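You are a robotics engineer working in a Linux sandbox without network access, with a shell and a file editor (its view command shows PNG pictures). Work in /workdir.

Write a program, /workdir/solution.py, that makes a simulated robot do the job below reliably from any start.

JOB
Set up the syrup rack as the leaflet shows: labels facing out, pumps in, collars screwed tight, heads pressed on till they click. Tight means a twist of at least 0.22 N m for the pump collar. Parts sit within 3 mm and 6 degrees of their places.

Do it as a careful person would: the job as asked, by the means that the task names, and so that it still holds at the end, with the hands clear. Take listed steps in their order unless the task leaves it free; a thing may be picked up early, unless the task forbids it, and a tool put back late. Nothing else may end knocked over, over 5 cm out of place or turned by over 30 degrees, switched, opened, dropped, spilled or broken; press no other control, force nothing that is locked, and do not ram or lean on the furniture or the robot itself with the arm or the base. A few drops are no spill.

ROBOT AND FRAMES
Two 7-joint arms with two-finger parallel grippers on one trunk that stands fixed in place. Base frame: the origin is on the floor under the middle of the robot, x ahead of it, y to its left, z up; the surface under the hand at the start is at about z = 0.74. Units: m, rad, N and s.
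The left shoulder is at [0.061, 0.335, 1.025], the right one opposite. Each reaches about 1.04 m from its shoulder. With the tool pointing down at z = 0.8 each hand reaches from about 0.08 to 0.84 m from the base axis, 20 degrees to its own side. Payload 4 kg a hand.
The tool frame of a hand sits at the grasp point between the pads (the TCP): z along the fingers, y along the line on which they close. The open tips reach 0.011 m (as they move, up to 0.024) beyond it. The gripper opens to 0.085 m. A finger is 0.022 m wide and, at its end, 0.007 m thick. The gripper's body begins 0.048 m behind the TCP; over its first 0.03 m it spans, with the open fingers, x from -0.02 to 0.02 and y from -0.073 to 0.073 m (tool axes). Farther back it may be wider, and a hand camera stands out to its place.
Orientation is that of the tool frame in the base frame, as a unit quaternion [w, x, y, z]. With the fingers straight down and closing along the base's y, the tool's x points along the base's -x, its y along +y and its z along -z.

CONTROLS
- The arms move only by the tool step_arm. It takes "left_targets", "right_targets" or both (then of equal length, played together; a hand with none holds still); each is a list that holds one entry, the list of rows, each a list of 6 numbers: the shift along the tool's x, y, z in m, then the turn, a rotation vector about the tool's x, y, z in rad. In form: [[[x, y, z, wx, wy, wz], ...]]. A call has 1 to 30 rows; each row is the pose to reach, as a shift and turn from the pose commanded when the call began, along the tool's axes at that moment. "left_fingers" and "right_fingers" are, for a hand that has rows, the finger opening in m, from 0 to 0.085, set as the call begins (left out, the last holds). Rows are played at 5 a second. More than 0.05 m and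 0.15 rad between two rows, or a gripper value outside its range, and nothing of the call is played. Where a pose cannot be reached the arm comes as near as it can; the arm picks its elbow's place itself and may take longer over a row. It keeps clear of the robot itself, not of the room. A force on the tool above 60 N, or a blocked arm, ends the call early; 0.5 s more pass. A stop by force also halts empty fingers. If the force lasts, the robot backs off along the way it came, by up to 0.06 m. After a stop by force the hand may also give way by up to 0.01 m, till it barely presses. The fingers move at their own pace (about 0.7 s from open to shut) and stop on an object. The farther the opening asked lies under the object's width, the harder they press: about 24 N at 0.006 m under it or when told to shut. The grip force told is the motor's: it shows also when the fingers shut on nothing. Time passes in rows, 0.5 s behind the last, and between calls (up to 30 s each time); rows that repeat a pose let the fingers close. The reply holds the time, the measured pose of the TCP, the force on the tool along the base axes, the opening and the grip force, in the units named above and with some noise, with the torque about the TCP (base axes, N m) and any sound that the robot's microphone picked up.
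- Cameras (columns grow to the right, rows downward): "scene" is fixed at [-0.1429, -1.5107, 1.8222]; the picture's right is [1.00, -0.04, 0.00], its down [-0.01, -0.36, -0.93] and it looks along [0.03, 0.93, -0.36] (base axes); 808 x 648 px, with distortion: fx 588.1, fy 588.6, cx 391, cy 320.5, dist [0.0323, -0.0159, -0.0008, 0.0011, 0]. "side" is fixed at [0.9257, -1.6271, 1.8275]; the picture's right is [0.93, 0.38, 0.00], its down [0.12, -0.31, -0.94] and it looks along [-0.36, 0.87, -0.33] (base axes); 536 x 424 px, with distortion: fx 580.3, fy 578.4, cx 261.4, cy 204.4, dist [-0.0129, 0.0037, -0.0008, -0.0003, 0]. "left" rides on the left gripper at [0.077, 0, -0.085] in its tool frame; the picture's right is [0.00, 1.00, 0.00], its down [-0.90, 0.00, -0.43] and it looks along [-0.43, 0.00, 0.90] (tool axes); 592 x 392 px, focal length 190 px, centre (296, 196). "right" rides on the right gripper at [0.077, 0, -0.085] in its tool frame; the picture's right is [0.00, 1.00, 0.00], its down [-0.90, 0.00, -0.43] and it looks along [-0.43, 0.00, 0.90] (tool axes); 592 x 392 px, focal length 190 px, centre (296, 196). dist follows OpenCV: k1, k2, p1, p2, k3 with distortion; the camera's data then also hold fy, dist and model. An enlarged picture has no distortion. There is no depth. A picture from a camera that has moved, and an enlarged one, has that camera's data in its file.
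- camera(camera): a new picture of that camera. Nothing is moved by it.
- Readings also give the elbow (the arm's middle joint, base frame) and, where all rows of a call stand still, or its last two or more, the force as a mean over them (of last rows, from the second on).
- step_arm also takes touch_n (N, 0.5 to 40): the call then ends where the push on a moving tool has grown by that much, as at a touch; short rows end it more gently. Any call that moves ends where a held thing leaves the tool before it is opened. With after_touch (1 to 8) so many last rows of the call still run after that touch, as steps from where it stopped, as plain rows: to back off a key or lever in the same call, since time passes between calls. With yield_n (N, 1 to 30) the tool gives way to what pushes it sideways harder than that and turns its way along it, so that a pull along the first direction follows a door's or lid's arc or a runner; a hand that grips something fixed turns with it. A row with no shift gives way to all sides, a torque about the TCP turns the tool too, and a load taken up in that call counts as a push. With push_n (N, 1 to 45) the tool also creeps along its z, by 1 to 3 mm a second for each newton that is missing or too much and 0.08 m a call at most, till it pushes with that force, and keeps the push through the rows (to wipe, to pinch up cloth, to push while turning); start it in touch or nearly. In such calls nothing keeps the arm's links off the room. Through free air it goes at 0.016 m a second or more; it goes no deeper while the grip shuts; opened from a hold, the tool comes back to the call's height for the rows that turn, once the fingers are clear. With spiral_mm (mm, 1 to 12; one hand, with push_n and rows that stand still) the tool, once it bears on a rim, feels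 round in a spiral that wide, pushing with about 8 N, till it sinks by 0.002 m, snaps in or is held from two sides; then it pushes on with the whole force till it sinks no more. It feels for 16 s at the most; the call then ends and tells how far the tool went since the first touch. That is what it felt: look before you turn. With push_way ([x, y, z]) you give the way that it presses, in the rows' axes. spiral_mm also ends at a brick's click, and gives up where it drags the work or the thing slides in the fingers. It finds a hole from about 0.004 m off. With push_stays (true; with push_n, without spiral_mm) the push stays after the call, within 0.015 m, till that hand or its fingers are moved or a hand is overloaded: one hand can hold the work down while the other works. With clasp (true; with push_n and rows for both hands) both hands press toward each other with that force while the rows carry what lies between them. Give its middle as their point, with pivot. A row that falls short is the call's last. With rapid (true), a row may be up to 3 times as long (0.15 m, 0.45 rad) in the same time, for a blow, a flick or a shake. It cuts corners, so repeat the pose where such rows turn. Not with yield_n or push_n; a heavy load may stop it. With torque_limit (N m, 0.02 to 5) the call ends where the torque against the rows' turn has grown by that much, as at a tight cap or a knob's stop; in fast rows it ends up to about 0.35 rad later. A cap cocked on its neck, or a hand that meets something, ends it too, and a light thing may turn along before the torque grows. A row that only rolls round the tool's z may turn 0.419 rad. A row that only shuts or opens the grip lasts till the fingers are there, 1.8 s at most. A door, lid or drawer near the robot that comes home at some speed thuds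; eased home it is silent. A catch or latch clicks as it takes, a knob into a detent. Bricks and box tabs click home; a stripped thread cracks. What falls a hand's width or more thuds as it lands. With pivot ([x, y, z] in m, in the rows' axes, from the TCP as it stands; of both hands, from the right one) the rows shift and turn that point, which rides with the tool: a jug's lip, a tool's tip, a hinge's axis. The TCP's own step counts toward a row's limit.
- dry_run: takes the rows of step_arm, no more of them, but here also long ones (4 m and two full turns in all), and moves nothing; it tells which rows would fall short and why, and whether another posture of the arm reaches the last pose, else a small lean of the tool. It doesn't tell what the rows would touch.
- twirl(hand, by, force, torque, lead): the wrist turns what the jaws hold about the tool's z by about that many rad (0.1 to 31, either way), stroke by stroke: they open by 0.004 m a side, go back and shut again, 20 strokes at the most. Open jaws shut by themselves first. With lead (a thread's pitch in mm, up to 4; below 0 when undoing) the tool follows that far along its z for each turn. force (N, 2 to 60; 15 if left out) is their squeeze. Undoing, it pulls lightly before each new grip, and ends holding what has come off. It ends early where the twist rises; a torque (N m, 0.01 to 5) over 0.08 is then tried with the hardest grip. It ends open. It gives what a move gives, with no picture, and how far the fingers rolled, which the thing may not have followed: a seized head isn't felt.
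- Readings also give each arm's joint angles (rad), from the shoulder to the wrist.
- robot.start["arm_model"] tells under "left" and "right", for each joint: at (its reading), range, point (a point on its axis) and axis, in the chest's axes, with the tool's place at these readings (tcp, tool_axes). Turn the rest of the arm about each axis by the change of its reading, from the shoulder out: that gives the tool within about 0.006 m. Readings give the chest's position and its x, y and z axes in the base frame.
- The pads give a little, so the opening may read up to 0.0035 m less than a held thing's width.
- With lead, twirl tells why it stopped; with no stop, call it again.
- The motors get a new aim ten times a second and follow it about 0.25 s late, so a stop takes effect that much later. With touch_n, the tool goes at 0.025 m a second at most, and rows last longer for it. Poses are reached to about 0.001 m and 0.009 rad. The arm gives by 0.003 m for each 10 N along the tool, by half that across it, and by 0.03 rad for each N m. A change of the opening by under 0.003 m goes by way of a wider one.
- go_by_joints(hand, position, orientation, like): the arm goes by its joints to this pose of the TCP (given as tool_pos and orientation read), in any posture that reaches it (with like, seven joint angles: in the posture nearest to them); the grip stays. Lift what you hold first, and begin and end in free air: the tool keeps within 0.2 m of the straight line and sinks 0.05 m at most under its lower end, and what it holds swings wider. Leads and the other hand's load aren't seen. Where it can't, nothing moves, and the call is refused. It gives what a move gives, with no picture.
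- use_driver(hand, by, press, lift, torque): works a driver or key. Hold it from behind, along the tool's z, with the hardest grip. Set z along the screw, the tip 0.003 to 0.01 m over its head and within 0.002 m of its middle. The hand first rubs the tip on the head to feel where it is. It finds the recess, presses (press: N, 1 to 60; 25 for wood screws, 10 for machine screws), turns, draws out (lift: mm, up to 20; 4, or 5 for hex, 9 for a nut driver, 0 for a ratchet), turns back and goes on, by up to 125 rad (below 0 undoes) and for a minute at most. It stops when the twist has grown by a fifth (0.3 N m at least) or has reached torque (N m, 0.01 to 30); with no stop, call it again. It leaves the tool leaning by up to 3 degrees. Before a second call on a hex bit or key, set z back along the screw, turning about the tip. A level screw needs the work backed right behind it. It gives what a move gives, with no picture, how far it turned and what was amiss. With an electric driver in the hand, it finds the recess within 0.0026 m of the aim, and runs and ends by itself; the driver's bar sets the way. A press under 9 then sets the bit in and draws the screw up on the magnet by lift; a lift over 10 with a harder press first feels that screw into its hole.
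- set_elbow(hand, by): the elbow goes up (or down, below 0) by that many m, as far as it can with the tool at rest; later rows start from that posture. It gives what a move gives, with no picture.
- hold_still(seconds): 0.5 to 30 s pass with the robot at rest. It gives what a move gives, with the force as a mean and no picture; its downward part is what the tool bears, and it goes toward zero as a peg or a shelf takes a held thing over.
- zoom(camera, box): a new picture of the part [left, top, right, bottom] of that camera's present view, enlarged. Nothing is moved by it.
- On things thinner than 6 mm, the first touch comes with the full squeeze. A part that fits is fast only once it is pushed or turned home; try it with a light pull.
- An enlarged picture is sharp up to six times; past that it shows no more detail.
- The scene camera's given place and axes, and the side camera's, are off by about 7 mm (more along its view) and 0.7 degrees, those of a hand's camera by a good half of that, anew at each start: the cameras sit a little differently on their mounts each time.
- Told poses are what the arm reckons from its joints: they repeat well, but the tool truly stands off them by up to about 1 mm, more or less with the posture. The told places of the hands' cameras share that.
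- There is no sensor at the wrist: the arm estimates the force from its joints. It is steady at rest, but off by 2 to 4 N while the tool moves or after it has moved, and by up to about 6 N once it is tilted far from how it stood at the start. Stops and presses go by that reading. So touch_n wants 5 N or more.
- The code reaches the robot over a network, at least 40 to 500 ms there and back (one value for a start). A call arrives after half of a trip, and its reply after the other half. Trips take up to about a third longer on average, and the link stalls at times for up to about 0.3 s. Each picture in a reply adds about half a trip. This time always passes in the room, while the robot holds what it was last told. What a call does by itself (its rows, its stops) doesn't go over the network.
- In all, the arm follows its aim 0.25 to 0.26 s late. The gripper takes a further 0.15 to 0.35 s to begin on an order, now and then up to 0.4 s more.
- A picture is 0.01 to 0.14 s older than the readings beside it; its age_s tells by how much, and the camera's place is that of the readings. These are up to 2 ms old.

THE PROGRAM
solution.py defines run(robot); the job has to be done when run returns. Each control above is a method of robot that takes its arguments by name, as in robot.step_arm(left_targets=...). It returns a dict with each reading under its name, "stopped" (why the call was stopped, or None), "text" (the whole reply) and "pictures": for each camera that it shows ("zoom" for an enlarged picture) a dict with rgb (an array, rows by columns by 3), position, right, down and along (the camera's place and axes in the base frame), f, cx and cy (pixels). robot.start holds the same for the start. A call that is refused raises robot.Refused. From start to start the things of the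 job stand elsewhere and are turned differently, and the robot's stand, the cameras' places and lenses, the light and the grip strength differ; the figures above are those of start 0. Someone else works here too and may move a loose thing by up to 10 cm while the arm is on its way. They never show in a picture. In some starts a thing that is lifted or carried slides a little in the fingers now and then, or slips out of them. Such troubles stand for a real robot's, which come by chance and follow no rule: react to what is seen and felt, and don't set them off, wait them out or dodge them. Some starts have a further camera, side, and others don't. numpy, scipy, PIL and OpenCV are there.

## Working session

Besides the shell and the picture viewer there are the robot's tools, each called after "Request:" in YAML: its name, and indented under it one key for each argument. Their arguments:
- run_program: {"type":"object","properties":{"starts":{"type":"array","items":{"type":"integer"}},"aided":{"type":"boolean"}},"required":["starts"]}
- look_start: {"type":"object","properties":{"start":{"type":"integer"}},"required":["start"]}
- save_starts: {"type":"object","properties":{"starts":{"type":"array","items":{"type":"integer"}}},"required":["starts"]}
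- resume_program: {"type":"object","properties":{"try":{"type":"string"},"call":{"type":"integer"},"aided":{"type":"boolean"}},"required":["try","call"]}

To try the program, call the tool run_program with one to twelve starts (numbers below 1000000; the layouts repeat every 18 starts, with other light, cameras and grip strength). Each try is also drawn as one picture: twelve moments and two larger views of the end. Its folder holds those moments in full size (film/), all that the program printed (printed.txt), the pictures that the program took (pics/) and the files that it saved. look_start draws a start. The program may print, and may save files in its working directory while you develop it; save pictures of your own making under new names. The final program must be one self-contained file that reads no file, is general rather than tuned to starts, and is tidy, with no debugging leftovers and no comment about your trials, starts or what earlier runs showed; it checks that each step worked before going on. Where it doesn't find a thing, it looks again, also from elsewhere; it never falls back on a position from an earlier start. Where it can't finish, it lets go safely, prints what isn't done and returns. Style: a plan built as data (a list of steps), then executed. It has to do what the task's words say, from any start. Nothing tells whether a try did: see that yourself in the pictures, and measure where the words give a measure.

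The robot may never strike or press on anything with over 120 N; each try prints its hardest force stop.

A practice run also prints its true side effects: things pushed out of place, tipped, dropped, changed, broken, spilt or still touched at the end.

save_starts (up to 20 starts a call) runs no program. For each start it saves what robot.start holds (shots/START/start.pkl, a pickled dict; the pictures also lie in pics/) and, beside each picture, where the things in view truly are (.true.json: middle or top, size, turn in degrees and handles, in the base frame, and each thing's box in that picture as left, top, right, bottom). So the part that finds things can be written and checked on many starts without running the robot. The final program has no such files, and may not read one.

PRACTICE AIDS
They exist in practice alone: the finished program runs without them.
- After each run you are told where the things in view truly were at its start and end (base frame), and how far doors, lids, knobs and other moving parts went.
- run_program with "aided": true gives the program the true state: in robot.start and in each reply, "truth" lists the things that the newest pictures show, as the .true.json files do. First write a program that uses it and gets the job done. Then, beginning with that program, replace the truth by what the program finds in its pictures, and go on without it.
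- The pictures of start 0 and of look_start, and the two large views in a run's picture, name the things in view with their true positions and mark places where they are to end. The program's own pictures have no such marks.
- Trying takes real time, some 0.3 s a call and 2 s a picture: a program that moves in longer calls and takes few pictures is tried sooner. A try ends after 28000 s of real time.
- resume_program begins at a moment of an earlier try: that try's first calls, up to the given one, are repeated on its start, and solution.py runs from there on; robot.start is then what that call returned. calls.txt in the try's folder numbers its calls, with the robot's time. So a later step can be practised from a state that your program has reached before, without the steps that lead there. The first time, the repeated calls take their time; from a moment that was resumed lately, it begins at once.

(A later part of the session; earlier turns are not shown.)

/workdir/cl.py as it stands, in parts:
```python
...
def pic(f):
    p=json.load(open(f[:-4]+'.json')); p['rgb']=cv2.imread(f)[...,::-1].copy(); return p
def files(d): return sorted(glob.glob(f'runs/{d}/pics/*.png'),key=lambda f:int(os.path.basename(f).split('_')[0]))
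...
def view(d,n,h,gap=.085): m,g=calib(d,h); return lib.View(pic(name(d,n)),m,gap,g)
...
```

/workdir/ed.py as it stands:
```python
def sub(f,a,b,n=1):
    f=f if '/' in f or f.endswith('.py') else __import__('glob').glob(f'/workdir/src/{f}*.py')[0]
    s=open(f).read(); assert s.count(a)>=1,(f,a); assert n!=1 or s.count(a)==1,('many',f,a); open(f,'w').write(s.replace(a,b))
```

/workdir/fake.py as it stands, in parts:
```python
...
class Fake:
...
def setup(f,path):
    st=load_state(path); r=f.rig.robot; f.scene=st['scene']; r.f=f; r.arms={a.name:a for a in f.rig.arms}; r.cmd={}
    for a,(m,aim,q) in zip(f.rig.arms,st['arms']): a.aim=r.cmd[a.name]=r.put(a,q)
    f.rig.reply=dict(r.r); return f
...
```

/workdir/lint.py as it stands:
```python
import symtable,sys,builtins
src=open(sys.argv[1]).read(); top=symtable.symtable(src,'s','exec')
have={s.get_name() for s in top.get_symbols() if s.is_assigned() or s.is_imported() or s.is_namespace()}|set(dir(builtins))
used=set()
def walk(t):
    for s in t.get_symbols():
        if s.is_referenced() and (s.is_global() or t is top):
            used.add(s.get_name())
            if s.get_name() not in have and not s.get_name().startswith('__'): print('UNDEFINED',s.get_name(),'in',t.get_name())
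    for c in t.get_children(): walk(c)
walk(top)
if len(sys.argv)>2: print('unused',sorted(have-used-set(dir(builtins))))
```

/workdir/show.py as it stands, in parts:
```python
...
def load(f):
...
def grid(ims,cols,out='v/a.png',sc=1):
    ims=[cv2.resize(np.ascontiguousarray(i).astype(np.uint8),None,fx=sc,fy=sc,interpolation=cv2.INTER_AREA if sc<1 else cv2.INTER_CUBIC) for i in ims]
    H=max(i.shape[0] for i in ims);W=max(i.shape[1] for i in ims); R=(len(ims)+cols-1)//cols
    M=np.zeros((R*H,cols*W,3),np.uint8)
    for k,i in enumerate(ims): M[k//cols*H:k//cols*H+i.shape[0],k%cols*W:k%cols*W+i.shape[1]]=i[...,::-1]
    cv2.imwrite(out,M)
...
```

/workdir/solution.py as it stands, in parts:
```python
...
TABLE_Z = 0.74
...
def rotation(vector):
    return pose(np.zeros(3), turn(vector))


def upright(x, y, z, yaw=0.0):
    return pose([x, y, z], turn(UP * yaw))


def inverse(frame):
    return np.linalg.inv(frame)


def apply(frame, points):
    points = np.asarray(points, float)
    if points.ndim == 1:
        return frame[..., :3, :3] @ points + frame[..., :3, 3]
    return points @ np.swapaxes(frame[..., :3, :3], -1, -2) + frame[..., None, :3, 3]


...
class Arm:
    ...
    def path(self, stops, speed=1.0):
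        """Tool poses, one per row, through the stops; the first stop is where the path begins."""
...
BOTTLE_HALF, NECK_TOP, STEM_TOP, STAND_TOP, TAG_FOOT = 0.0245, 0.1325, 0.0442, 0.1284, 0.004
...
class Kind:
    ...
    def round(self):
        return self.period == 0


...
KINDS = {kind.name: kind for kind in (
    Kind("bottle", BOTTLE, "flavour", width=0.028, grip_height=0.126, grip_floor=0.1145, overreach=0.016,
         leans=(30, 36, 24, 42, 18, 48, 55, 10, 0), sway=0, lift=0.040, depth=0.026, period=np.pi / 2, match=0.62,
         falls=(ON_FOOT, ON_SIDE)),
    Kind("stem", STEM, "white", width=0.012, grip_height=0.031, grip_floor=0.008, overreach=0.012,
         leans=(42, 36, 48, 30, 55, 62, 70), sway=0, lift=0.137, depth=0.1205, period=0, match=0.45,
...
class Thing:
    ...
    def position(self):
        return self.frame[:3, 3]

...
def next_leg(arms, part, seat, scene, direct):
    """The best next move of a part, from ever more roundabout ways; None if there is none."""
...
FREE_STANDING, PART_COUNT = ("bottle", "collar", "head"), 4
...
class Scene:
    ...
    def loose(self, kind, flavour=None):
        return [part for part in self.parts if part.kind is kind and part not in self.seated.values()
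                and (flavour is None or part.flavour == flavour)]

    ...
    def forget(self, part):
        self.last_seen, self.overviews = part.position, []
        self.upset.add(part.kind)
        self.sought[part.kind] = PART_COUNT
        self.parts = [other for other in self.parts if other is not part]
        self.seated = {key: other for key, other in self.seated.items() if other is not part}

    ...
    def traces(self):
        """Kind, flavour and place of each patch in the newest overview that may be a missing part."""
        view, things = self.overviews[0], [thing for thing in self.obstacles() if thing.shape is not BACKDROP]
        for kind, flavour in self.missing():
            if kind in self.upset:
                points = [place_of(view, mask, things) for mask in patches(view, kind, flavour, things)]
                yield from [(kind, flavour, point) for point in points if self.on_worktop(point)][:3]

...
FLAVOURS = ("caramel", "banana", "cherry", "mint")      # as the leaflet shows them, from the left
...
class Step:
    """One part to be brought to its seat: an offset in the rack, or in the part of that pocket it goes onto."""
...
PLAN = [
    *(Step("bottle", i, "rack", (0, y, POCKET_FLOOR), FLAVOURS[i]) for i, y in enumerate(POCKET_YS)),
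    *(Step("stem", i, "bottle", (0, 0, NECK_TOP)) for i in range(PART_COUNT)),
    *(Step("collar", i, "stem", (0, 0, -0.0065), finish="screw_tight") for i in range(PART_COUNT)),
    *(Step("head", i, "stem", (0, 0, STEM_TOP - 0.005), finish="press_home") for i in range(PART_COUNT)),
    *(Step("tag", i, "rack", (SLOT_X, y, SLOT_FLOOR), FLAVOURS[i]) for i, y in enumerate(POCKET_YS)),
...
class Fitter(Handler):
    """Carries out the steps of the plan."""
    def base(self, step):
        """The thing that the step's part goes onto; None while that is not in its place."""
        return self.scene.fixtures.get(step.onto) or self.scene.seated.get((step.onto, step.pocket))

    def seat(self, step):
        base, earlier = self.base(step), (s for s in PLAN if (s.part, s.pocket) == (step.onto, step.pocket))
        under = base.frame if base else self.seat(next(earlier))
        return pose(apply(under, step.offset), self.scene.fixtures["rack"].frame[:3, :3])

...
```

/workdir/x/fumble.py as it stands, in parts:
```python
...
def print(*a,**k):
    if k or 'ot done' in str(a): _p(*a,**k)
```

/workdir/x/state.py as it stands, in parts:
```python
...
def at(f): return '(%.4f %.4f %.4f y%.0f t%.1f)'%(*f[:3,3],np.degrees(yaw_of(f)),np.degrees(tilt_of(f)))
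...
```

```bash
cd /workdir && sed -n 2200,2400p solution.py; cat mv.py; cat t181.py
```

```text
                rows = swing(heading, ROW_TURN)
                unless_stopped(arm.play(rows + rows[-1:] * 3))
                readings.append((arm.reading("torque")[2], arm.gap))
            return np.transpose(readings)

        def twist_held():
            """The twist against that of the same swing with open fingers, and how the opening ripples over the ribs."""
            headings = (low + high) / 2 + np.radians(np.arange(20, -21, -4.5))
            reach_back(headings[0] + 0.1)
            idle = np.interp(range(len(headings)), range(0, len(headings), 3), twist_along(headings[::3])[0])
            unless_stopped(arm.play(swing(headings[0], ROW_TURN)))
            arm.set_fingers(0.0)
            twists, gaps = twist_along(headings[1:])
            return np.convolve(twists - idle[1:], [0.5, 0.5], "valid").max(), np.ptp(gaps)

        if length(arm.aim[:3, 3] - collar.grip) > 0.04:
            around = swing(high, np.pi)[-1]
            self.travel(arm, shifted(around, UP * HOVER), loose)
            arm.feel_down(around, 12)
        while collar.turns < THREAD_TURNS + 1.5:
            reach_back(high)
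            arm.set_fingers(0.0)
            gap = arm.gap
            unless_stopped(arm.play(swing(low, ROW_TURN, screwing=True)))
            collar.turns += (high - low) / (2 * np.pi)
            if collar.turns > (1 if abs(arm.gap - gap) > 0.0003 else THREAD_TURNS):
                twist, rippled = twist_held()
                ripple += rippled
                if twist >= TIGHT and ripple > 0.0005:
                    collar.frame = shifted(collar.frame, -UP * THREAD_PITCH * THREAD_TURNS)
                    return
        raise Setback("the collar does not come tight")

    def push_down(self, arm, force):
        """Presses down with that force; tells whether something clicked."""
        self.rig.sounds.clear()
        arm.press_down(force)
        return any(word in sound for sound in self.rig.sounds for word in ("snap", "click"))

    def press_home(self, arm, head):
        """Presses a head on till it clicks: first in the grip, then with the shut fingers on its top."""
        clicked = any("snap" in sound for sound in self.rig.sounds[-2:])
        if not clicked and abs(arm.gap - head.kind.width) < 0.003:
            clicked = self.push_down(arm, 21)
        if not clicked:
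            axes = arm.aim[:3, :3]
            self.let_go(arm, opening(head.kind))
            arm.set_fingers(0.0)
            on_top = pose(apply(head.frame, UP * 0.024) - axes @ [-0.011, 0, finger_tip(0.0)], axes)
            unless_stopped(arm.settle(shifted(on_top, UP * 0.006)))
            arm.go(shifted(arm.aim, -UP * 0.014), speed=0.1, touch_n=8)
            clicked = self.push_down(arm, 26) or self.push_down(arm, 36)
            clicked = clicked or arm.tool[2, 3] < on_top[2, 3] - 0.7 * SNAP_TRAVEL
            arm.go(shifted(on_top, UP * 0.008), speed=0.4)
        if not clicked:
            raise Setback("the head does not click")
        head.frame = shifted(head.frame, -UP * SNAP_TRAVEL)

    def turn_straight(self, step, leg):
        """Grips a head that sits askew on its stem and turns its spout to the front; tells whether that worked."""
        arm, head, wanted = leg.arm, leg.part, leg.part.frame
        for _ in range(3):
            with self.attempt(step):
                self.grip(leg)
                amiss = yaw_of(inverse(wanted) @ head.frame)
                arm.go(turned_about(arm.aim, head.position, -UP * amiss), speed=0.3, rest=2)
                head.frame = wanted
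                if self.confirm(arm, head):
                    return True
        return False


def run(robot):
    fitter = Fitter(robot)
    fitter.get_bearings()
    for step in PLAN:
        if step.finish and step.pocket == 0 and "rack" in fitter.scene.fixtures:
            fitter.make_room(step)
    undone = []
    for _, steps in groupby(PLAN, key=lambda step: step.part):
        put_off = [step for step in steps if not fitter.carry_out(step)]
        undone += [step for step in put_off if not fitter.carry_out(step)]
    for arm in fitter.rig.arms:
        with suppress(Setback):
            fitter.park(arm)
    print("Not done: " + ", ".join(map(str, undone)) if undone else "The rack is set up.")
import sys; L=list(map(int,sys.argv[1:])); sys.argv=['x']; __name__='m'
exec(open('fake.py').read())
rng=np.random.default_rng(L[0]); n=bad=0; from collections import Counter; C=Counter()
for lay in L:
    r=Fake(); f=Fitter(r); setup(f,f'st/{lay:02d}.pkl'); sc=f.scene
    for name,si in (('bottle',0),('collar',8),('head',12)):
      for h in sc.loose(KINDS[name]):
        f0=h.frame
        for k in range(3):
            a=rng.uniform(0,6.28); fr=shifted(f0,rng.uniform(.04,.1)*np.array([np.cos(a),np.sin(a),0]))@rotation(UP*rng.uniform(-.5,.5))
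            things=sc.obstacles(h)
            if clearance(shifted(fr,UP*.004),np.c_[h.shape.filling,np.full(len(h.shape.filling),.001)],things)<.006 or not sc.on_worktop(fr[:3,3]): continue
            h.frame=fr; n+=1; acts=[]
            if min(holding_costs(arm,h.kind,h.frame,*grasps(h.kind),things).min() for arm in f.rig.arms)<5: C['easy']+=1; continue
            for _ in range(4):
                leg=next_leg(f.rig.arms,h,f.seat(PLAN[si]),sc,True); acts.append(leg and leg.act)
                if not leg or leg.act!='drag': break
                h.frame=leg.target
            C[tuple(acts)]+=1
            if acts[-1] in (None,'drag'): print(lay,name,at(fr),'rel stand',(fr-sc.fixtures['stand'].frame)[:2,3].round(3),'rel rack',(fr-sc.fixtures['rack'].frame)[:2,3].round(3),acts,flush=True)
        h.frame=f0
print(n,C)
import sys; sys.argv=['x']; __name__='m'
exec(open('fake.py').read())
r=Fake(); f=Fitter(r); setup(f,'st/01.pkl'); sc=f.scene
print({k:at(v.frame) for k,v in sc.fixtures.items()}, WRIST_TO_TCP, KINDS['head'])
h=max(sc.loose(KINDS['head']),key=lambda p:p.position[0]); print(at(h.frame))
h.frame=upright(0.853,-0.370,TABLE_Z,np.radians(-132))
things=sc.obstacles(h); seat=f.seat(PLAN[12]); t=time.time()
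for name,legs in (('stage',staging_legs(f.rig.arms,h,seat,sc.bare_spots(h),things)),('cramped',staging_legs(f.rig.arms,h,seat,sc.bare_spots(h),things,True)),('drag',dragging_legs(f.rig.arms,h,things))):
    legs=list(legs); print(name,len(legs),[round(l.cost,1) for l in legs][:8]); print('  ',leg_text(best_leg(legs,things,[])),time.time()-t)
balls=gripper_balls(0.0)
angles=np.meshgrid(HEADINGS,np.arange(-0.9,1.1,0.06),np.arange(-0.9,0.91,0.06)); A=np.stack([g.ravel() for g in angles],1)
tools=pose(np.zeros(3),leaning(*A.T)); tips=apply(tools,balls[:,:3])-UP*balls[:,3:]
tools=shifted(tools,h.crest-tips[np.arange(len(tips)),tips[...,2].argmin(1)])
for lab,th in (('all',things),('nostems',[t for t in things if t.shape is not STEM])):
  for arm in f.rig.arms:
    c=np.maximum(strain(arm,tools),strain(arm,shifted(tools,UP*HOVER))); u=np.flatnonzero(np.isfinite(c))
    room=np.min([clearance(shifted(tools[u],UP*up),balls,th,0.014) for up in (0,HOVER)],0)
    o=np.argsort(-room)[:4]; print(lab,arm.name,len(u),(room>0.001).sum())
    for i in o: print('   ',np.degrees(A[u[i]]).round(),'z',tools[u[i],:3,2].round(2),round(room[i]*1e3,1),round(c[u[i]],1),[(nm(t),round(float(r_)*1e3)) for t in th for r_ in [clearance(tools[u[i]],balls,[t],.014)] if r_<.01])
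```

```bash
cd /workdir && sed -n 1,60p solution.py; wc -l solution.py; grep -n "" runs/032_start205/calls.txt | awk 'NR<4'; python3 - <<'E'
import cl,json,numpy as np,os
d='032_start205'
pt=np.array([1.0,0.534,0.75])
for f in cl.files(d):
    p=json.load(open(f[:-4]+'.json')); r=pt-p['position']; z=r@p['along']
    if z>0:
        u,v=p['cx']+p['f']*(r@p['right'])/z,p['cy']+p['f']*(r@p['down'])/z
        if 0<u<592 and 0<v<392: print(os.path.basename(f),round(u),round(v),round(z,2),end=' | ')
E
```

```text
"""Sets up the syrup rack as its leaflet shows: bottles, pump stems, collars, heads, tags.

The rack stands at the edge of the arms' reach, so parts are taken with a leaning hand whose
camera looks down on them. Each part is measured before it is gripped, in the fingers, and in
its place.
"""
from contextlib import contextmanager, suppress
from dataclasses import dataclass, replace
from functools import cache, cached_property
from itertools import cycle, groupby, product

import cv2
import numpy as np
from scipy.spatial import ConvexHull, Delaunay
from scipy.spatial.transform import Rotation

TABLE_Z = 0.74
UP = np.array([0.0, 0.0, 1.0])
OPEN, PAD = 0.085, 0.011        # widest opening; half a finger's width


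# ---------------------------------------------------------------------------- poses

def turn(vector):
    vector = np.asarray(vector, float)
    return Rotation.from_rotvec(vector.reshape(-1, 3)).as_matrix().reshape(vector.shape + (3,))


def turn_of(matrix):
    return Rotation.from_matrix(matrix).as_rotvec()


def pose(position, axes=np.eye(3)):
    position, axes = np.asarray(position, float), np.asarray(axes, float)
    out = np.zeros(np.broadcast_shapes(position.shape[:-1], axes.shape[:-2]) + (4, 4))
    out[..., :3, :3], out[..., :3, 3], out[..., 3, 3] = axes, position, 1.0
    return out


def rotation(vector):
    return pose(np.zeros(3), turn(vector))


def upright(x, y, z, yaw=0.0):
    return pose([x, y, z], turn(UP * yaw))


def inverse(frame):
    return np.linalg.inv(frame)


def apply(frame, points):
    points = np.asarray(points, float)
    if points.ndim == 1:
        return frame[..., :3, :3] @ points + frame[..., :3, 3]
    return points @ np.swapaxes(frame[..., :3, :3], -1, -2) + frame[..., None, :3, 3]


def shifted(frame, shift):
    return pose(frame[..., :3, 3] + shift, frame[..., :3, :3])
2285 solution.py
1:1 9.6 s go_by_joints
2:2 18.9 s go_by_joints
3:3 19.3 s camera
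000_left.png 398 299 0.7 | 000_right.png 508 318 0.66 | 000_side.png 425 230 2.14 | 005_left.png 156 42 0.46 | 024_left.png 156 42 0.46 | 104_left.png 18 12 0.32 | 127_left.png 7 204 0.29 | 253_left.png 150 65 0.2 | 261_left.png 98 101 0.45 | 263_left.png 227 94 0.45 | 277_left.png 44 131 0.45 | 279_left.png 197 172 0.46 | 281_left.png 299 29 0.46 | 303_left.png 226 96 0.45 | 316_left.png 46 133 0.45 | 318_left.png 198 171 0.46 | 320_left.png 298 30 0.46 | 527_left.png 227 96 0.45 | 540_left.png 43 132 0.44 | 542_left.png 198 171 0.46 | 544_left.png 299 30 0.46 | 555_left.png 227 95 0.45 | 567_left.png 44 132 0.45 | 569_left.png 197 171 0.46 | 571_left.png 298 31 0.46 | 582_left.png 226 95 0.45 | 
```

```bash
cd /workdir && ls runs/032_start205/pics | awk -F_ '$1>=240 && $1<=265' | tr '\n' ' '; echo; sed -n 236,266p runs/032_start205/calls.txt | tr '\n' ';'; python3 cl.py 032_start205 2 1.0 253 263 279 569
```

```text
240_zoom.json 240_zoom.png 248_zoom.json 248_zoom.png 252_zoom.json 252_zoom.png 253_left.json 253_left.png 257_zoom.json 257_zoom.png 261_left.json 261_left.png 263_left.json 263_left.png 
236 395.7 s step_arm;237 399.6 s step_arm;238 399.9 s camera;239 403.0 s step_arm;240 403.4 s camera;241 406.2 s step_arm;242 406.6 s camera;243 409.9 s step_arm;244 410.3 s camera;245 413.6 s step_arm;246 414.0 s zoom;247 418.4 s step_arm;248 422.1 s step_arm;249 422.4 s camera;250 426.8 s step_arm;251 430.9 s step_arm;252 431.3 s zoom;253 434.1 s step_arm;254 434.5 s camera;255 437.2 s step_arm;256 437.6 s zoom;257 440.5 s step_arm;258 440.8 s zoom;259 448.7 s step_arm;260 449.1 s zoom;261 452.5 s step_arm;262 452.9 s camera;263 455.8 s step_arm;264 456.2 s camera;265 458.9 s step_arm;266 462.1 s step_arm;
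```

View /workdir/v/a.png

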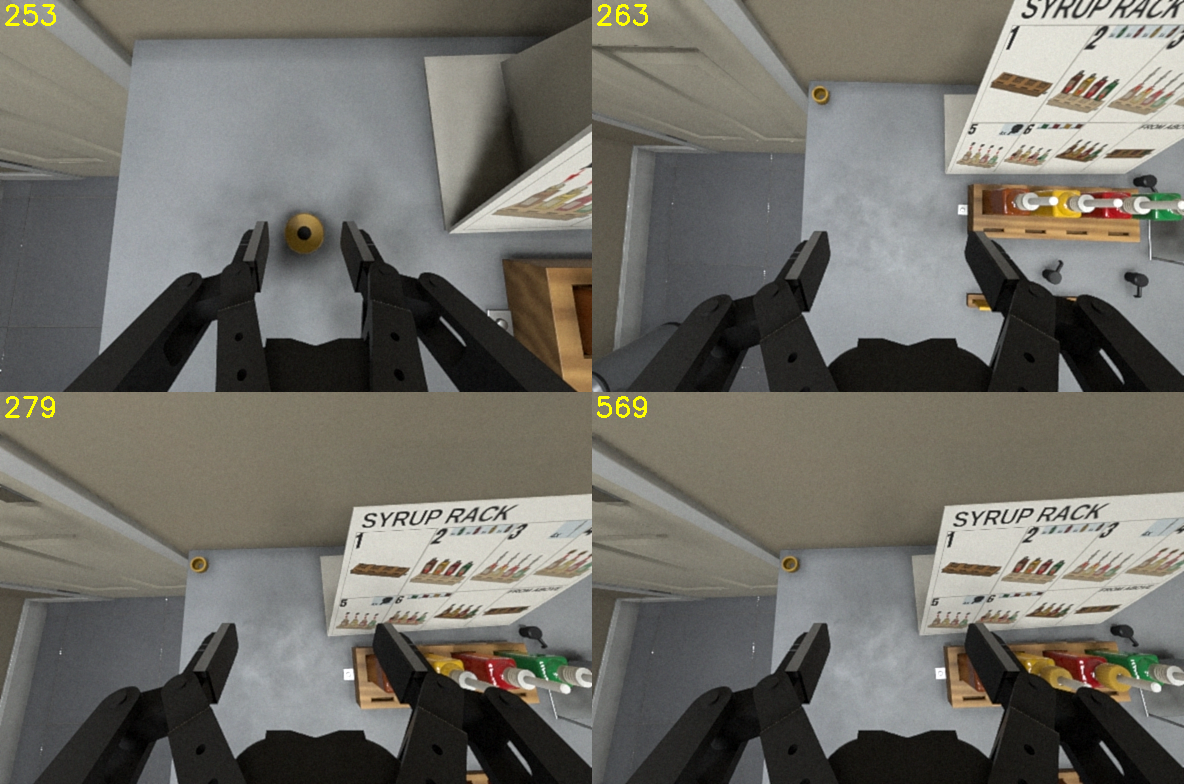

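```bash
cd /workdir && ls runs/032_start205/pics/*.png | xargs -n1 basename | awk -F_ '$1>=215 && $1<=265' | tr '\n' ' '; echo; python3 - <<'E'
import cl,json,numpy as np,os
d='032_start205'
for f in cl.files(d):
    n=int(os.path.basename(f).split('_')[0])
    if 215<=n<=265:
        p=json.load(open(f[:-4]+'.json')); print(os.path.basename(f),np.round(p['position'],3),np.round(p['along'],2),round(p['f']),{k:v for k,v in p.items() if k in('clock','time','t')})
print(p.keys())
E
sed -n 212,270p runs/032_start205/calls.txt | tr '\n' ';'; python3 cl.py 032_start205 3 0.7 240 248 252 253 257 261
```

```text
215_zoom.png 219_zoom.png 220_zoom.png 229_zoom.png 231_zoom.png 232_right.png 236_zoom.png 239_zoom.png 240_zoom.png 248_zoom.png 252_zoom.png 253_left.png 257_zoom.png 261_left.png 263_left.png 
215_zoom.png [ 0.733 -0.262  1.024] [ 0.17  0.06 -0.98] 563 {}
219_zoom.png [ 0.725 -0.057  1.169] [ 0.17  0.06 -0.98] 563 {}
220_zoom.png [ 0.725 -0.057  1.169] [ 0.17  0.06 -0.98] 1059 {}
229_zoom.png [ 0.71  -0.043  1.09 ] [ 0.17  0.06 -0.98] 758 {}
231_zoom.png [ 0.663 -0.322  1.079] [ 0.17  0.06 -0.98] 652 {}
232_right.png [ 0.663 -0.322  1.079] [ 0.17  0.06 -0.98] 190 {}
236_zoom.png [ 0.663 -0.322  1.023] [ 0.18  0.06 -0.98] 559 {}
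239_zoom.png [ 0.725 -0.147  1.168] [ 0.17  0.06 -0.98] 559 {}
240_zoom.png [ 0.725 -0.147  1.168] [ 0.17  0.06 -0.98] 1059 {}
248_zoom.png [ 0.71  -0.132  1.09 ] [ 0.18  0.05 -0.98] 758 {}
252_zoom.png [0.837 0.376 0.936] [ 0.11  0.   -0.99] 634 {}
253_left.png [0.837 0.376 0.936] [ 0.11  0.   -0.99] 190 {}
257_zoom.png [0.838 0.375 0.88 ] [ 0.11 -0.   -0.99] 534 {}
261_left.png [0.659 0.13  1.191] [ 0.04 -0.01 -1.  ] 190 {}
263_left.png [0.746 0.36  1.191] [ 0.04  0.   -1.  ] 190 {}
dict_keys(['position', 'right', 'down', 'along', 'f', 'cx', 'cy', 'age_s'])
212 350.3 s zoom;213 354.8 s step_arm;214 358.7 s step_arm;215 359.1 s zoom;216 359.6 s camera;217 361.2 s step_arm;218 363.3 s step_arm;219 365.3 s step_arm;220 365.7 s zoom;221 367.7 s step_arm;222 371.3 s step_arm;223 373.1 s step_arm;224 373.5 s camera;225 376.2 s step_arm;226 376.6 s camera;227 379.3 s step_arm;228 379.7 s camera;229 382.6 s step_arm;230 385.8 s step_arm;231 386.2 s camera;232 389.5 s step_arm;233 389.9 s camera;234 392.3 s step_arm;235 392.7 s camera;236 395.7 s step_arm;237 399.6 s step_arm;238 399.9 s camera;239 403.0 s step_arm;240 403.4 s camera;241 406.2 s step_arm;242 406.6 s camera;243 409.9 s step_arm;244 410.3 s camera;245 413.6 s step_arm;246 414.0 s zoom;247 418.4 s step_arm;248 422.1 s step_arm;249 422.4 s camera;250 426.8 s step_arm;251 430.9 s step_arm;252 431.3 s zoom;253 434.1 s step_arm;254 434.5 s camera;255 437.2 s step_arm;256 437.6 s zoom;257 440.5 s step_arm;258 440.8 s zoom;259 448.7 s step_arm;260 449.1 s zoom;261 452.5 s step_arm;262 452.9 s camera;263 455.8 s step_arm;264 456.2 s camera;265 458.9 s step_arm;266 462.1 s step_arm;267 462.5 s camera;268 465.8 s step_arm;269 466.2 s camera;270 468.7 s step_arm;
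```

View /workdir/v/a.png

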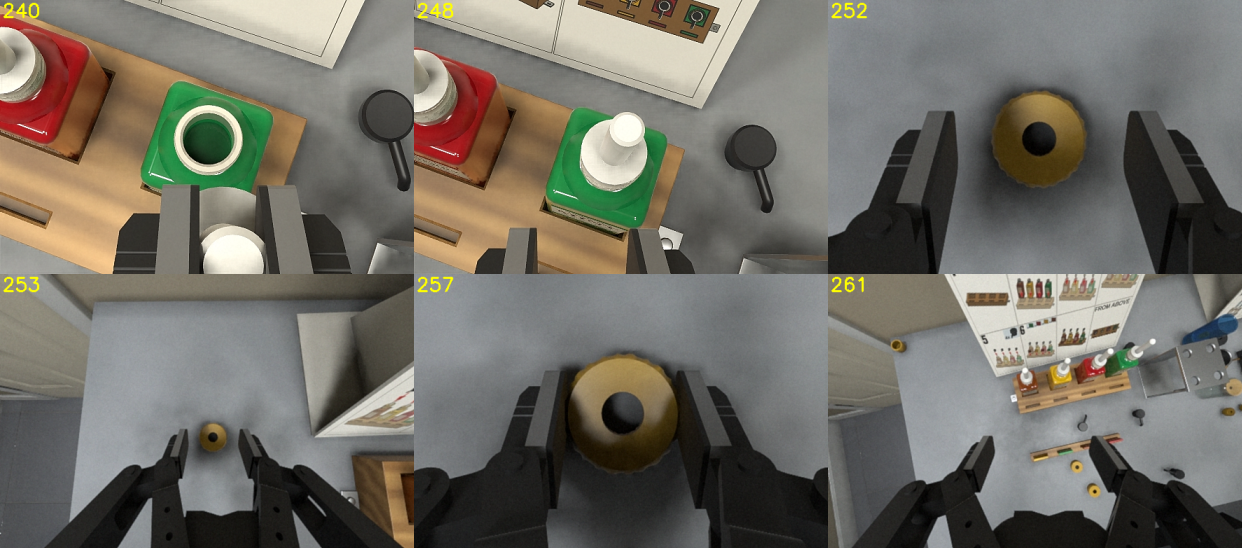

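```bash
cd /workdir && cat > t205.py <<'E'
import sys; sys.argv=['x']; __name__='m'
exec(open('fake.py').read())
ext=[]
for lay in range(18):
    r=Fake(); f=Fitter(r); setup(f,f'st/{lay:02d}.pkl'); sc=f.scene
    rel=np.array([apply(inverse(sc.fixtures['rack'].frame),p.position)[:2] for n in FREE_STANDING for p in sc.loose(KINDS[n])])
    print(lay,at(sc.fixtures['rack'].frame),rel.min(0).round(3),rel.max(0).round(3))
r=Fake(); f=Fitter(r); setup(f,'st/07.pkl'); sc=f.scene
h=max(sc.loose(KINDS['collar']),key=lambda p:p.position[0]); print(at(h.frame))
top=h.shape.corners[:,2].max()
for x,y in ((1.0,0.534),(0.96,0.534),(0.92,0.534),(0.88,0.534)):
    h.frame=upright(x,y,TABLE_Z+top)@rotation([np.pi,0,0]); t=time.time()
    leg=next_leg(f.rig.arms,h,f.seat(PLAN[8]),sc,True); print(x,y,h.posture,leg and (leg.act,round(leg.cost,1)),round(time.time()-t,1),flush=True)
E
timeout 300 python3 t205.py 2>&1 | tail -30; cmp solution.py sol_031.py && echo same
```

```text
0 (0.7583 0.1505 0.7400 y0 t0.0) [-0.359 -0.305] [0.099 0.433]
1 (0.7548 0.0518 0.7400 y0 t0.0) [-0.312 -0.356] [0.078 0.404]
2 (0.7089 0.0009 0.7400 y-0 t0.0) [-0.328 -0.3  ] [0.119 0.459]
3 (0.7574 0.0499 0.7400 y0 t0.0) [-0.348 -0.333] [0.197 0.41 ]
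4 (0.7563 0.0007 0.7400 y-0 t0.0) [-0.291 -0.373] [0.059 0.343]
5 (0.7084 0.0510 0.7400 y-0 t0.0) [-0.325 -0.236] [0.045 0.41 ]
6 (0.7573 0.1513 0.7400 y-0 t0.0) [-0.335 -0.288] [0.108 0.368]
7 (0.7617 0.0011 0.7400 y-0 t0.0) [-0.376 -0.269] [0.066 0.374]
8 (0.7089 -0.1466 0.7400 y0 t0.0) [-0.398 -0.349] [0.1   0.485]
9 (0.7577 0.0022 0.7400 y-0 t0.0) [-0.326 -0.279] [0.055 0.434]
10 (0.7082 0.0020 0.7400 y-0 t0.0) [-0.345 -0.327] [0.083 0.419]
11 (0.7068 0.1008 0.7400 y-0 t0.0) [-0.342 -0.373] [0.005 0.427]
12 (0.7081 0.0499 0.7400 y0 t0.0) [-0.378 -0.318] [0.12  0.415]
13 (0.7561 0.0020 0.7400 y0 t0.0) [-0.299 -0.257] [0.082 0.43 ]
14 (0.7586 0.0513 0.7400 y-0 t0.0) [-0.33  -0.287] [0.119 0.492]
15 (0.7100 0.0516 0.7400 y0 t0.0) [-0.358 -0.265] [0.078 0.422]
16 (0.7589 0.0012 0.7400 y-0 t0.0) [-0.319 -0.179] [0.087 0.468]
17 (0.7082 0.0496 0.7400 y-0 t0.0) [-0.322 -0.403] [0.097 0.411]
(0.8279 0.3752 0.7400 y0 t0.0)
1.0 0.534 2 ('stage', np.float64(13.1)) 2.3
0.96 0.534 2 ('stage', np.float64(12.6)) 2.3
0.92 0.534 2 ('stage', np.float64(12.6)) 2.2
0.88 0.534 2 ('stage', np.float64(12.7)) 2.3
same
```

```bash
cd /workdir && grep -H "Not done" runs/*/printed.txt | cut -c1-170 | tail -30; grep -n "BACKDROP =\|NEIGHBOURS =" -A2 solution.py; grep -n "^def patches" -A32 solution.py; grep -ln "WORKTOP =\|^def run" src/*; cat ed.py; cat build.sh
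```

```text
runs/017_start14/printed.txt:Not done: bottle of the mint syrup, stem of the mint syrup, collar of the mint syrup, head of the mint syrup, tag of the mint syrup
runs/017_start15/printed.txt:Not done: stem of the banana syrup
runs/017_start16/printed.txt:Not done: stem of the cherry syrup, stem of the mint syrup, collar of the cherry syrup, collar of the mint syrup, head of the cherry syrup, h
runs/017_start3/printed.txt:Not done: head of the mint syrup
runs/017_start4/printed.txt:Not done: bottle of the caramel syrup, bottle of the mint syrup, stem of the caramel syrup, stem of the cherry syrup, stem of the mint syrup, 
runs/017_start5/printed.txt:Not done: stem of the banana syrup, stem of the cherry syrup, stem of the mint syrup, collar of the banana syrup, collar of the cherry syrup, 
runs/017_start6/printed.txt:Not done: bottle of the banana syrup, stem of the caramel syrup, stem of the banana syrup, stem of the cherry syrup, stem of the mint syrup, c
runs/017_start7/printed.txt:Not done: bottle of the banana syrup, stem of the banana syrup, collar of the banana syrup, head of the banana syrup
runs/019_start36/printed.txt:Not done: collar of the mint syrup, tag of the cherry syrup
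runs/019_start37/printed.txt:Not done: head of the mint syrup
runs/019_start38/printed.txt:Not done: bottle of the banana syrup, stem of the banana syrup, collar of the banana syrup, head of the banana syrup
runs/019_start39/printed.txt:Not done: bottle of the banana syrup, bottle of the mint syrup, stem of the banana syrup, stem of the mint syrup, collar of the banana syrup,
runs/019_start40/printed.txt:Not done: bottle of the banana syrup, stem of the banana syrup, collar of the banana syrup, collar of the mint syrup, head of the banana syru
runs/019_start41/printed.txt:Not done: bottle of the caramel syrup, stem of the caramel syrup, collar of the caramel syrup, head of the caramel syrup
runs/019_start42/printed.txt:Not done: bottle of the mint syrup, stem of the mint syrup, collar of the mint syrup, head of the mint syrup, tag of the mint syrup
runs/019_start44/printed.txt:Not done: bottle of the cherry syrup, stem of the cherry syrup, collar of the cherry syrup, head of the cherry syrup, tag of the caramel syru
runs/019_start45/printed.txt:Not done: bottle of the banana syrup, stem of the banana syrup, collar of the banana syrup, head of the banana syrup
runs/019_start46/printed.txt:Not done: bottle of the banana syrup, bottle of the cherry syrup, bottle of the mint syrup, stem of the banana syrup, stem of the cherry syru
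runs/019_start47/printed.txt:Not done: stem of the mint syrup, collar of the mint syrup, head of the mint syrup, tag of the banana syrup, tag of the cherry syrup, tag of 
runs/020_start52/printed.txt:Not done: capped
runs/020_start53/printed.txt:Not done: tag of the cherry syrup
runs/020_start59/printed.txt:Not done: capped
runs/021_start61/printed.txt:Not done: head of the mint syrup
runs/021_start69/printed.txt:Not done: collar of the caramel syrup
runs/024_start115/printed.txt:Not done: stem of the mint syrup, collar of the mint syrup, head of the mint syrup
runs/025_start119/printed.txt:Not done: capped
runs/025_start122/printed.txt:Not done: capped
runs/027_start181/printed.txt:Not done: head of the mint syrup
runs/031_start194/printed.txt:Not done: bottle of the cherry syrup, stem of the cherry syrup, collar of the cherry syrup, head of the cherry syrup
runs/032_start205/printed.txt:Not done: collar of the mint syrup
686:BACKDROP = Shape([block(325, 0, 50, 1500, 0, 1500), block(200, 0, 75, 214, 0, 90), block(235, 0, 40, 214, 0, 200)])
687:NEIGHBOURS = Shape([block(-5, -410, 100, 300, 0, 110), block(10, -441, 115, 300, 0, 110),
688-                    Solid([ring(31, height) + [95, -141, 0] for height in (0, 110)], turned=True),
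689-                    block(235, -505, 115, 300, 0, 300), block(0, -615, 190, 300, 0, 230),
943:def patches(view, kind, flavour, things):
944-    """Masks of the patches of a part's colour that the known things do not explain, the largest first."""
945-    (hue, saturation, brightness), free, scale = tone(view.rgb), open_ground(view, things), view.scale
946-    if kind.colour in ("black", "white"):
947-        grey = view.rgb.mean(-1)
948-        around, weight = (cv2.blur(np.float32(layer), (int(0.13 * scale),) * 2) for layer in (grey * free, free))
949-        mask = grey * weight < 0.7 * around if kind.colour == "black" else grey * weight > 1.2 * around
950-        mask &= (saturation < 0.27) & free
951-    else:
952-        wanted = hue_of(kind, flavour)
953-        alike = [thing for thing in things if thing.kind and hue_of(thing.kind, thing.flavour) == wanted]
954-        wood = has_hue(hue, WOOD_HUE) & silhouette(view, [thing for thing in things if thing.shape in WOODEN], 0.003)
955-        mask = has_hue(hue, wanted) & (saturation > np.where(free, 0.2, 0.5)) & (brightness > 35)
956-        mask &= ~(wood | hand_silhouette(view) | silhouette(view, alike, 0.003))
957-    mask = cv2.morphologyEx(np.uint8(mask), cv2.MORPH_OPEN, np.ones((int(0.002 * scale) + 2,) * 2)) > 0
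958-    count, labels = cv2.connectedComponents(cv2.dilate(np.uint8(mask), None, iterations=int(0.003 * scale)))
959-    areas = np.bincount(labels[mask & free], minlength=count) / (kind.shape.radius * scale) ** 2
960-    masks = [(labels == label) & mask for label in np.argsort(-areas) if areas[label] > 0.05]
961-    return [mask for mask in masks if length(np.ptp(view.ground[mask], axis=0)) < 4.5 * kind.shape.radius]
962-
963-
964-def hue_of(kind, flavour):
965-    return HUES.get("banana" if kind.colour == "brass" else flavour)
966-
967-
968-def centre_of(mask):
969-    return np.argwhere(mask).mean(0)[::-1]
970-
971-
972-def place_of(view, mask, things):
973-    """Roughly where a patch lies: just over what its ray meets first."""
974-    points = view.hit(centre_of(mask), TABLE_Z + np.arange(0.06, 0.01, -0.005)[:, None])
975-    return points[max(np.cumprod(clearance(pose(points), np.array([[0, 0, 0, 0.007]]), things) > 0).sum() - 1, 0)]
src/60_scene.py
src/80_job.py
def sub(f,a,b,n=1):
    f=f if '/' in f or f.endswith('.py') else __import__('glob').glob(f'/workdir/src/{f}*.py')[0]
    s=open(f).read(); assert s.count(a)>=1,(f,a); assert n!=1 or s.count(a)==1,('many',f,a); open(f,'w').write(s.replace(a,b))
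#!/bin/bash
cd /workdir; cat src/*.py "$@" > solution.py; cat src/*.py > lib.py
python3 lint.py solution.py
```

```bash
cd /workdir && cat > t.py <<'E'
import cl,json,numpy as np,os,cv2,show
R={0:(.758,.15),1:(.758,.05),2:(.708,0),3:(.758,.05),4:(.758,0),5:(.708,.05),6:(.758,.15),7:(.758,0),8:(.708,-.15),9:(.758,0),10:(.708,0),11:(.708,.1),12:(.708,.05),13:(.758,0),14:(.758,.05),15:(.708,.05),16:(.758,0),17:(.708,.05)}
ims=[]
for s in range(198,216):
    d=f'0{31 if s<204 else 32}_start{s}'; f=[f for f in cl.files(d) if f.endswith('left.png')][1]; p=cl.pic(f); x0,y0=R[s%18]; im=p['rgb']
    def pr(q):
        r=np.array(q)-p['position']; z=r@p['along']; return int(p['cx']+p['f']*(r@p['right'])/z),int(p['cy']+p['f']*(r@p['down'])/z)
    for y,c in ((.52,(255,0,0)),(.56,(0,255,0))): cv2.line(im,pr((x0-.45,y0+y,.74)),pr((x0+.27,y0+y,.74)),c,1)
    cv2.line(im,pr((x0+.27,y0+.56,.74)),pr((x0+.27,y0,.74)),(255,0,0),1)
    cv2.putText(im,str(s),(3,24),0,0.9,(255,255,0),2); ims.append(im[:,:330].copy())
show.grid(ims,6,sc=0.75)
E
python3 t.py
```

```text
(no output)
```

View /workdir/v/a.png

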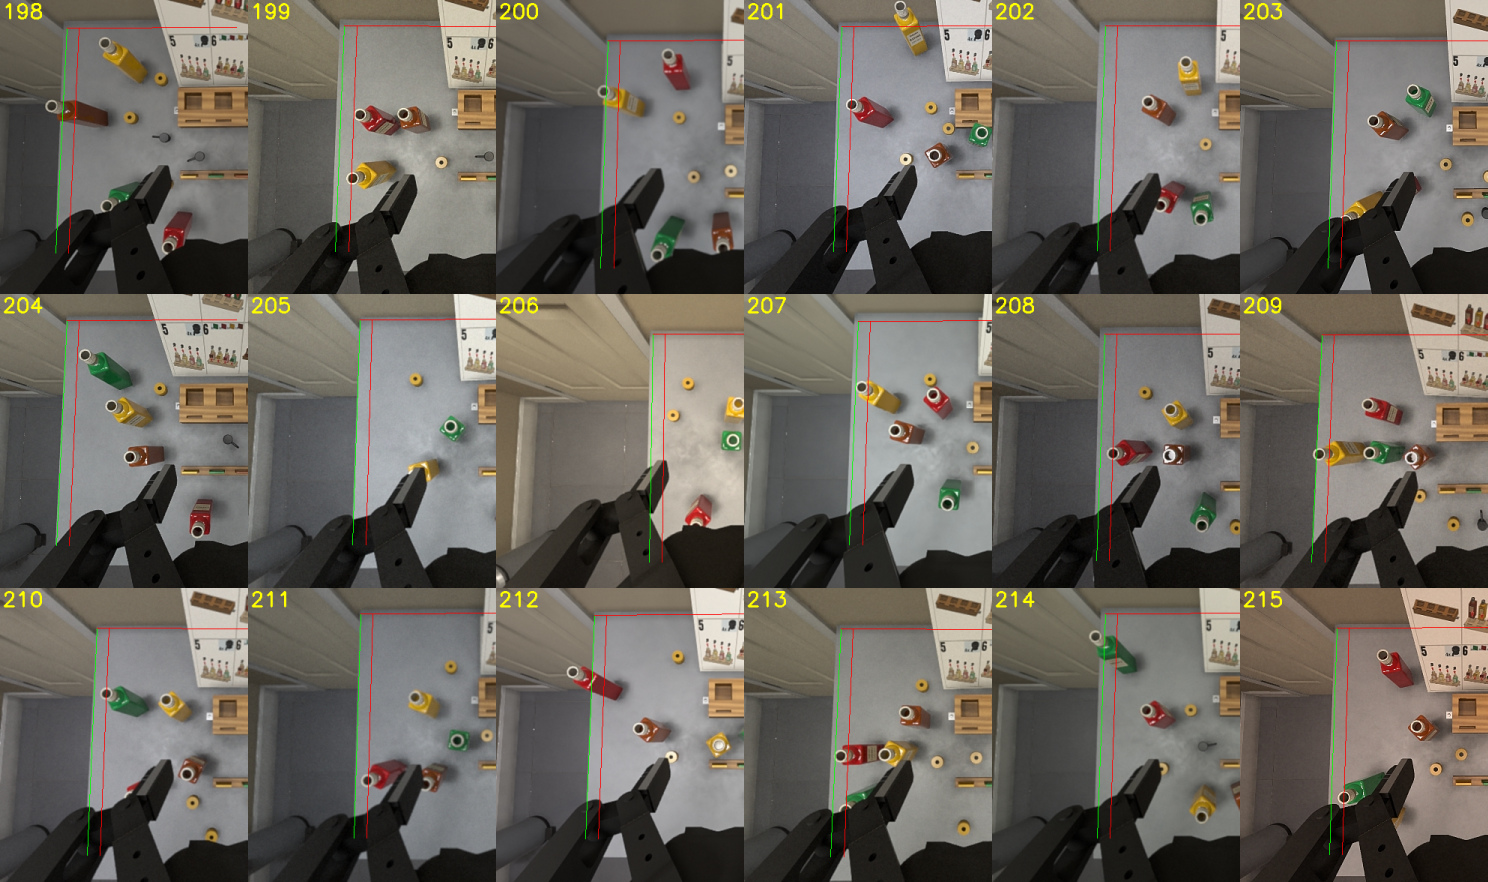

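```bash
cd /workdir && cat > t.py <<'E'
from ed import sub
sub('60',"[0.27, 0.52]])","[0.27, 0.55]])")
sub('80',"""    finish: str = None

""","""    finish: str = None
    after: tuple = ()       # other parts of that pocket that have to be on before

""")
sub('80',"""    *(Step("head", i, "stem", (0, 0, STEM_TOP - 0.005), finish="press_home") for i in range(PART_COUNT)),
""","""    *(Step("head", i, "stem", (0, 0, STEM_TOP - 0.005), finish="press_home", after=("collar",))
      for i in range(PART_COUNT)),
""")
sub('80',"""    def seat(self, step):
""","""    def is_due(self, step):
        placed = {part for part, pocket in self.scene.seated if pocket == step.pocket}
        return self.base(step) and placed.issuperset(step.after) and step.part not in placed

    def seat(self, step):
""")
sub('80',"""        if not self.base(step) or (step.part, step.pocket) in scene.seated:
""","""        if not self.is_due(step):
""")
E
python3 t.py && ./build.sh && python3 lint.py solution.py u; diff sol_031.py solution.py
cat > t205b.py <<'E'
import sys; sys.argv=['x']; __name__='m'
exec(open('fake.py').read())
import cl
r=Fake(); f=Fitter(r); setup(f,'st/07.pkl'); sc=f.scene
h=max(sc.loose(KINDS['collar']),key=lambda p:p.position[0]); sc.forget(h)
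for b in sc.loose(KINDS['bottle']): b.frame=f.seat(PLAN[FLAVOURS.index(b.flavour)])
for n in (261,263,277,279,281):
    v=cl.view('032_start205',n,'left'); v.__class__=View; sc.overviews=[v]
    print(n,[(k.name,p.round(3)) for k,fl,p in sc.traces()])
print([bool(f.is_due(s)) for s in PLAN])
sc.seated={('bottle',0):b,('stem',0):b,('bottle',1):b,('stem',1):b,('collar',1):b}
print([str(s) for s in PLAN if f.is_due(s)])
E
timeout 200 python3 t205b.py 2>&1 | tail
```

```text
unused ['run']
1429c1429
< WORKTOP = np.array([[-0.45, -0.6], [0.27, 0.52]])       # corners of the space around the rack that is searched
---
> WORKTOP = np.array([[-0.45, -0.6], [0.27, 0.55]])       # corners of the space around the rack that is searched
2014a2015
>     after: tuple = ()       # other parts of that pocket that have to be on before
2024c2025,2026
<     *(Step("head", i, "stem", (0, 0, STEM_TOP - 0.005), finish="press_home") for i in range(PART_COUNT)),
---
>     *(Step("head", i, "stem", (0, 0, STEM_TOP - 0.005), finish="press_home", after=("collar",))
>       for i in range(PART_COUNT)),
2035a2038,2041
>     def is_due(self, step):
>         placed = {part for part, pocket in self.scene.seated if pocket == step.pocket}
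>         return self.base(step) and placed.issuperset(step.after) and step.part not in placed
> 
2068c2074
<         if not self.base(step) or (step.part, step.pocket) in scene.seated:
---
>         if not self.is_due(step):
261 [('collar', array([0.991, 0.528, 0.755]))]
263 [('collar', array([0.996, 0.531, 0.755])), ('collar', array([ 0.728, -0.032,  0.78 ])), ('collar', array([ 0.729, -0.002,  0.78 ]))]
277 []
279 [('collar', array([0.996, 0.531, 0.755])), ('collar', array([0.683, 0.149, 0.78 ]))]
281 [('collar', array([0.995, 0.532, 0.755]))]
[True, True, True, True, False, False, False, False, False, False, False, False, False, False, False, False, True, True, True, True]
['bottle of the cherry syrup', 'bottle of the mint syrup', 'collar of the caramel syrup', 'head of the banana syrup', 'tag of the caramel syrup', 'tag of the banana syrup', 'tag of the cherry syrup', 'tag of the mint syrup']
```

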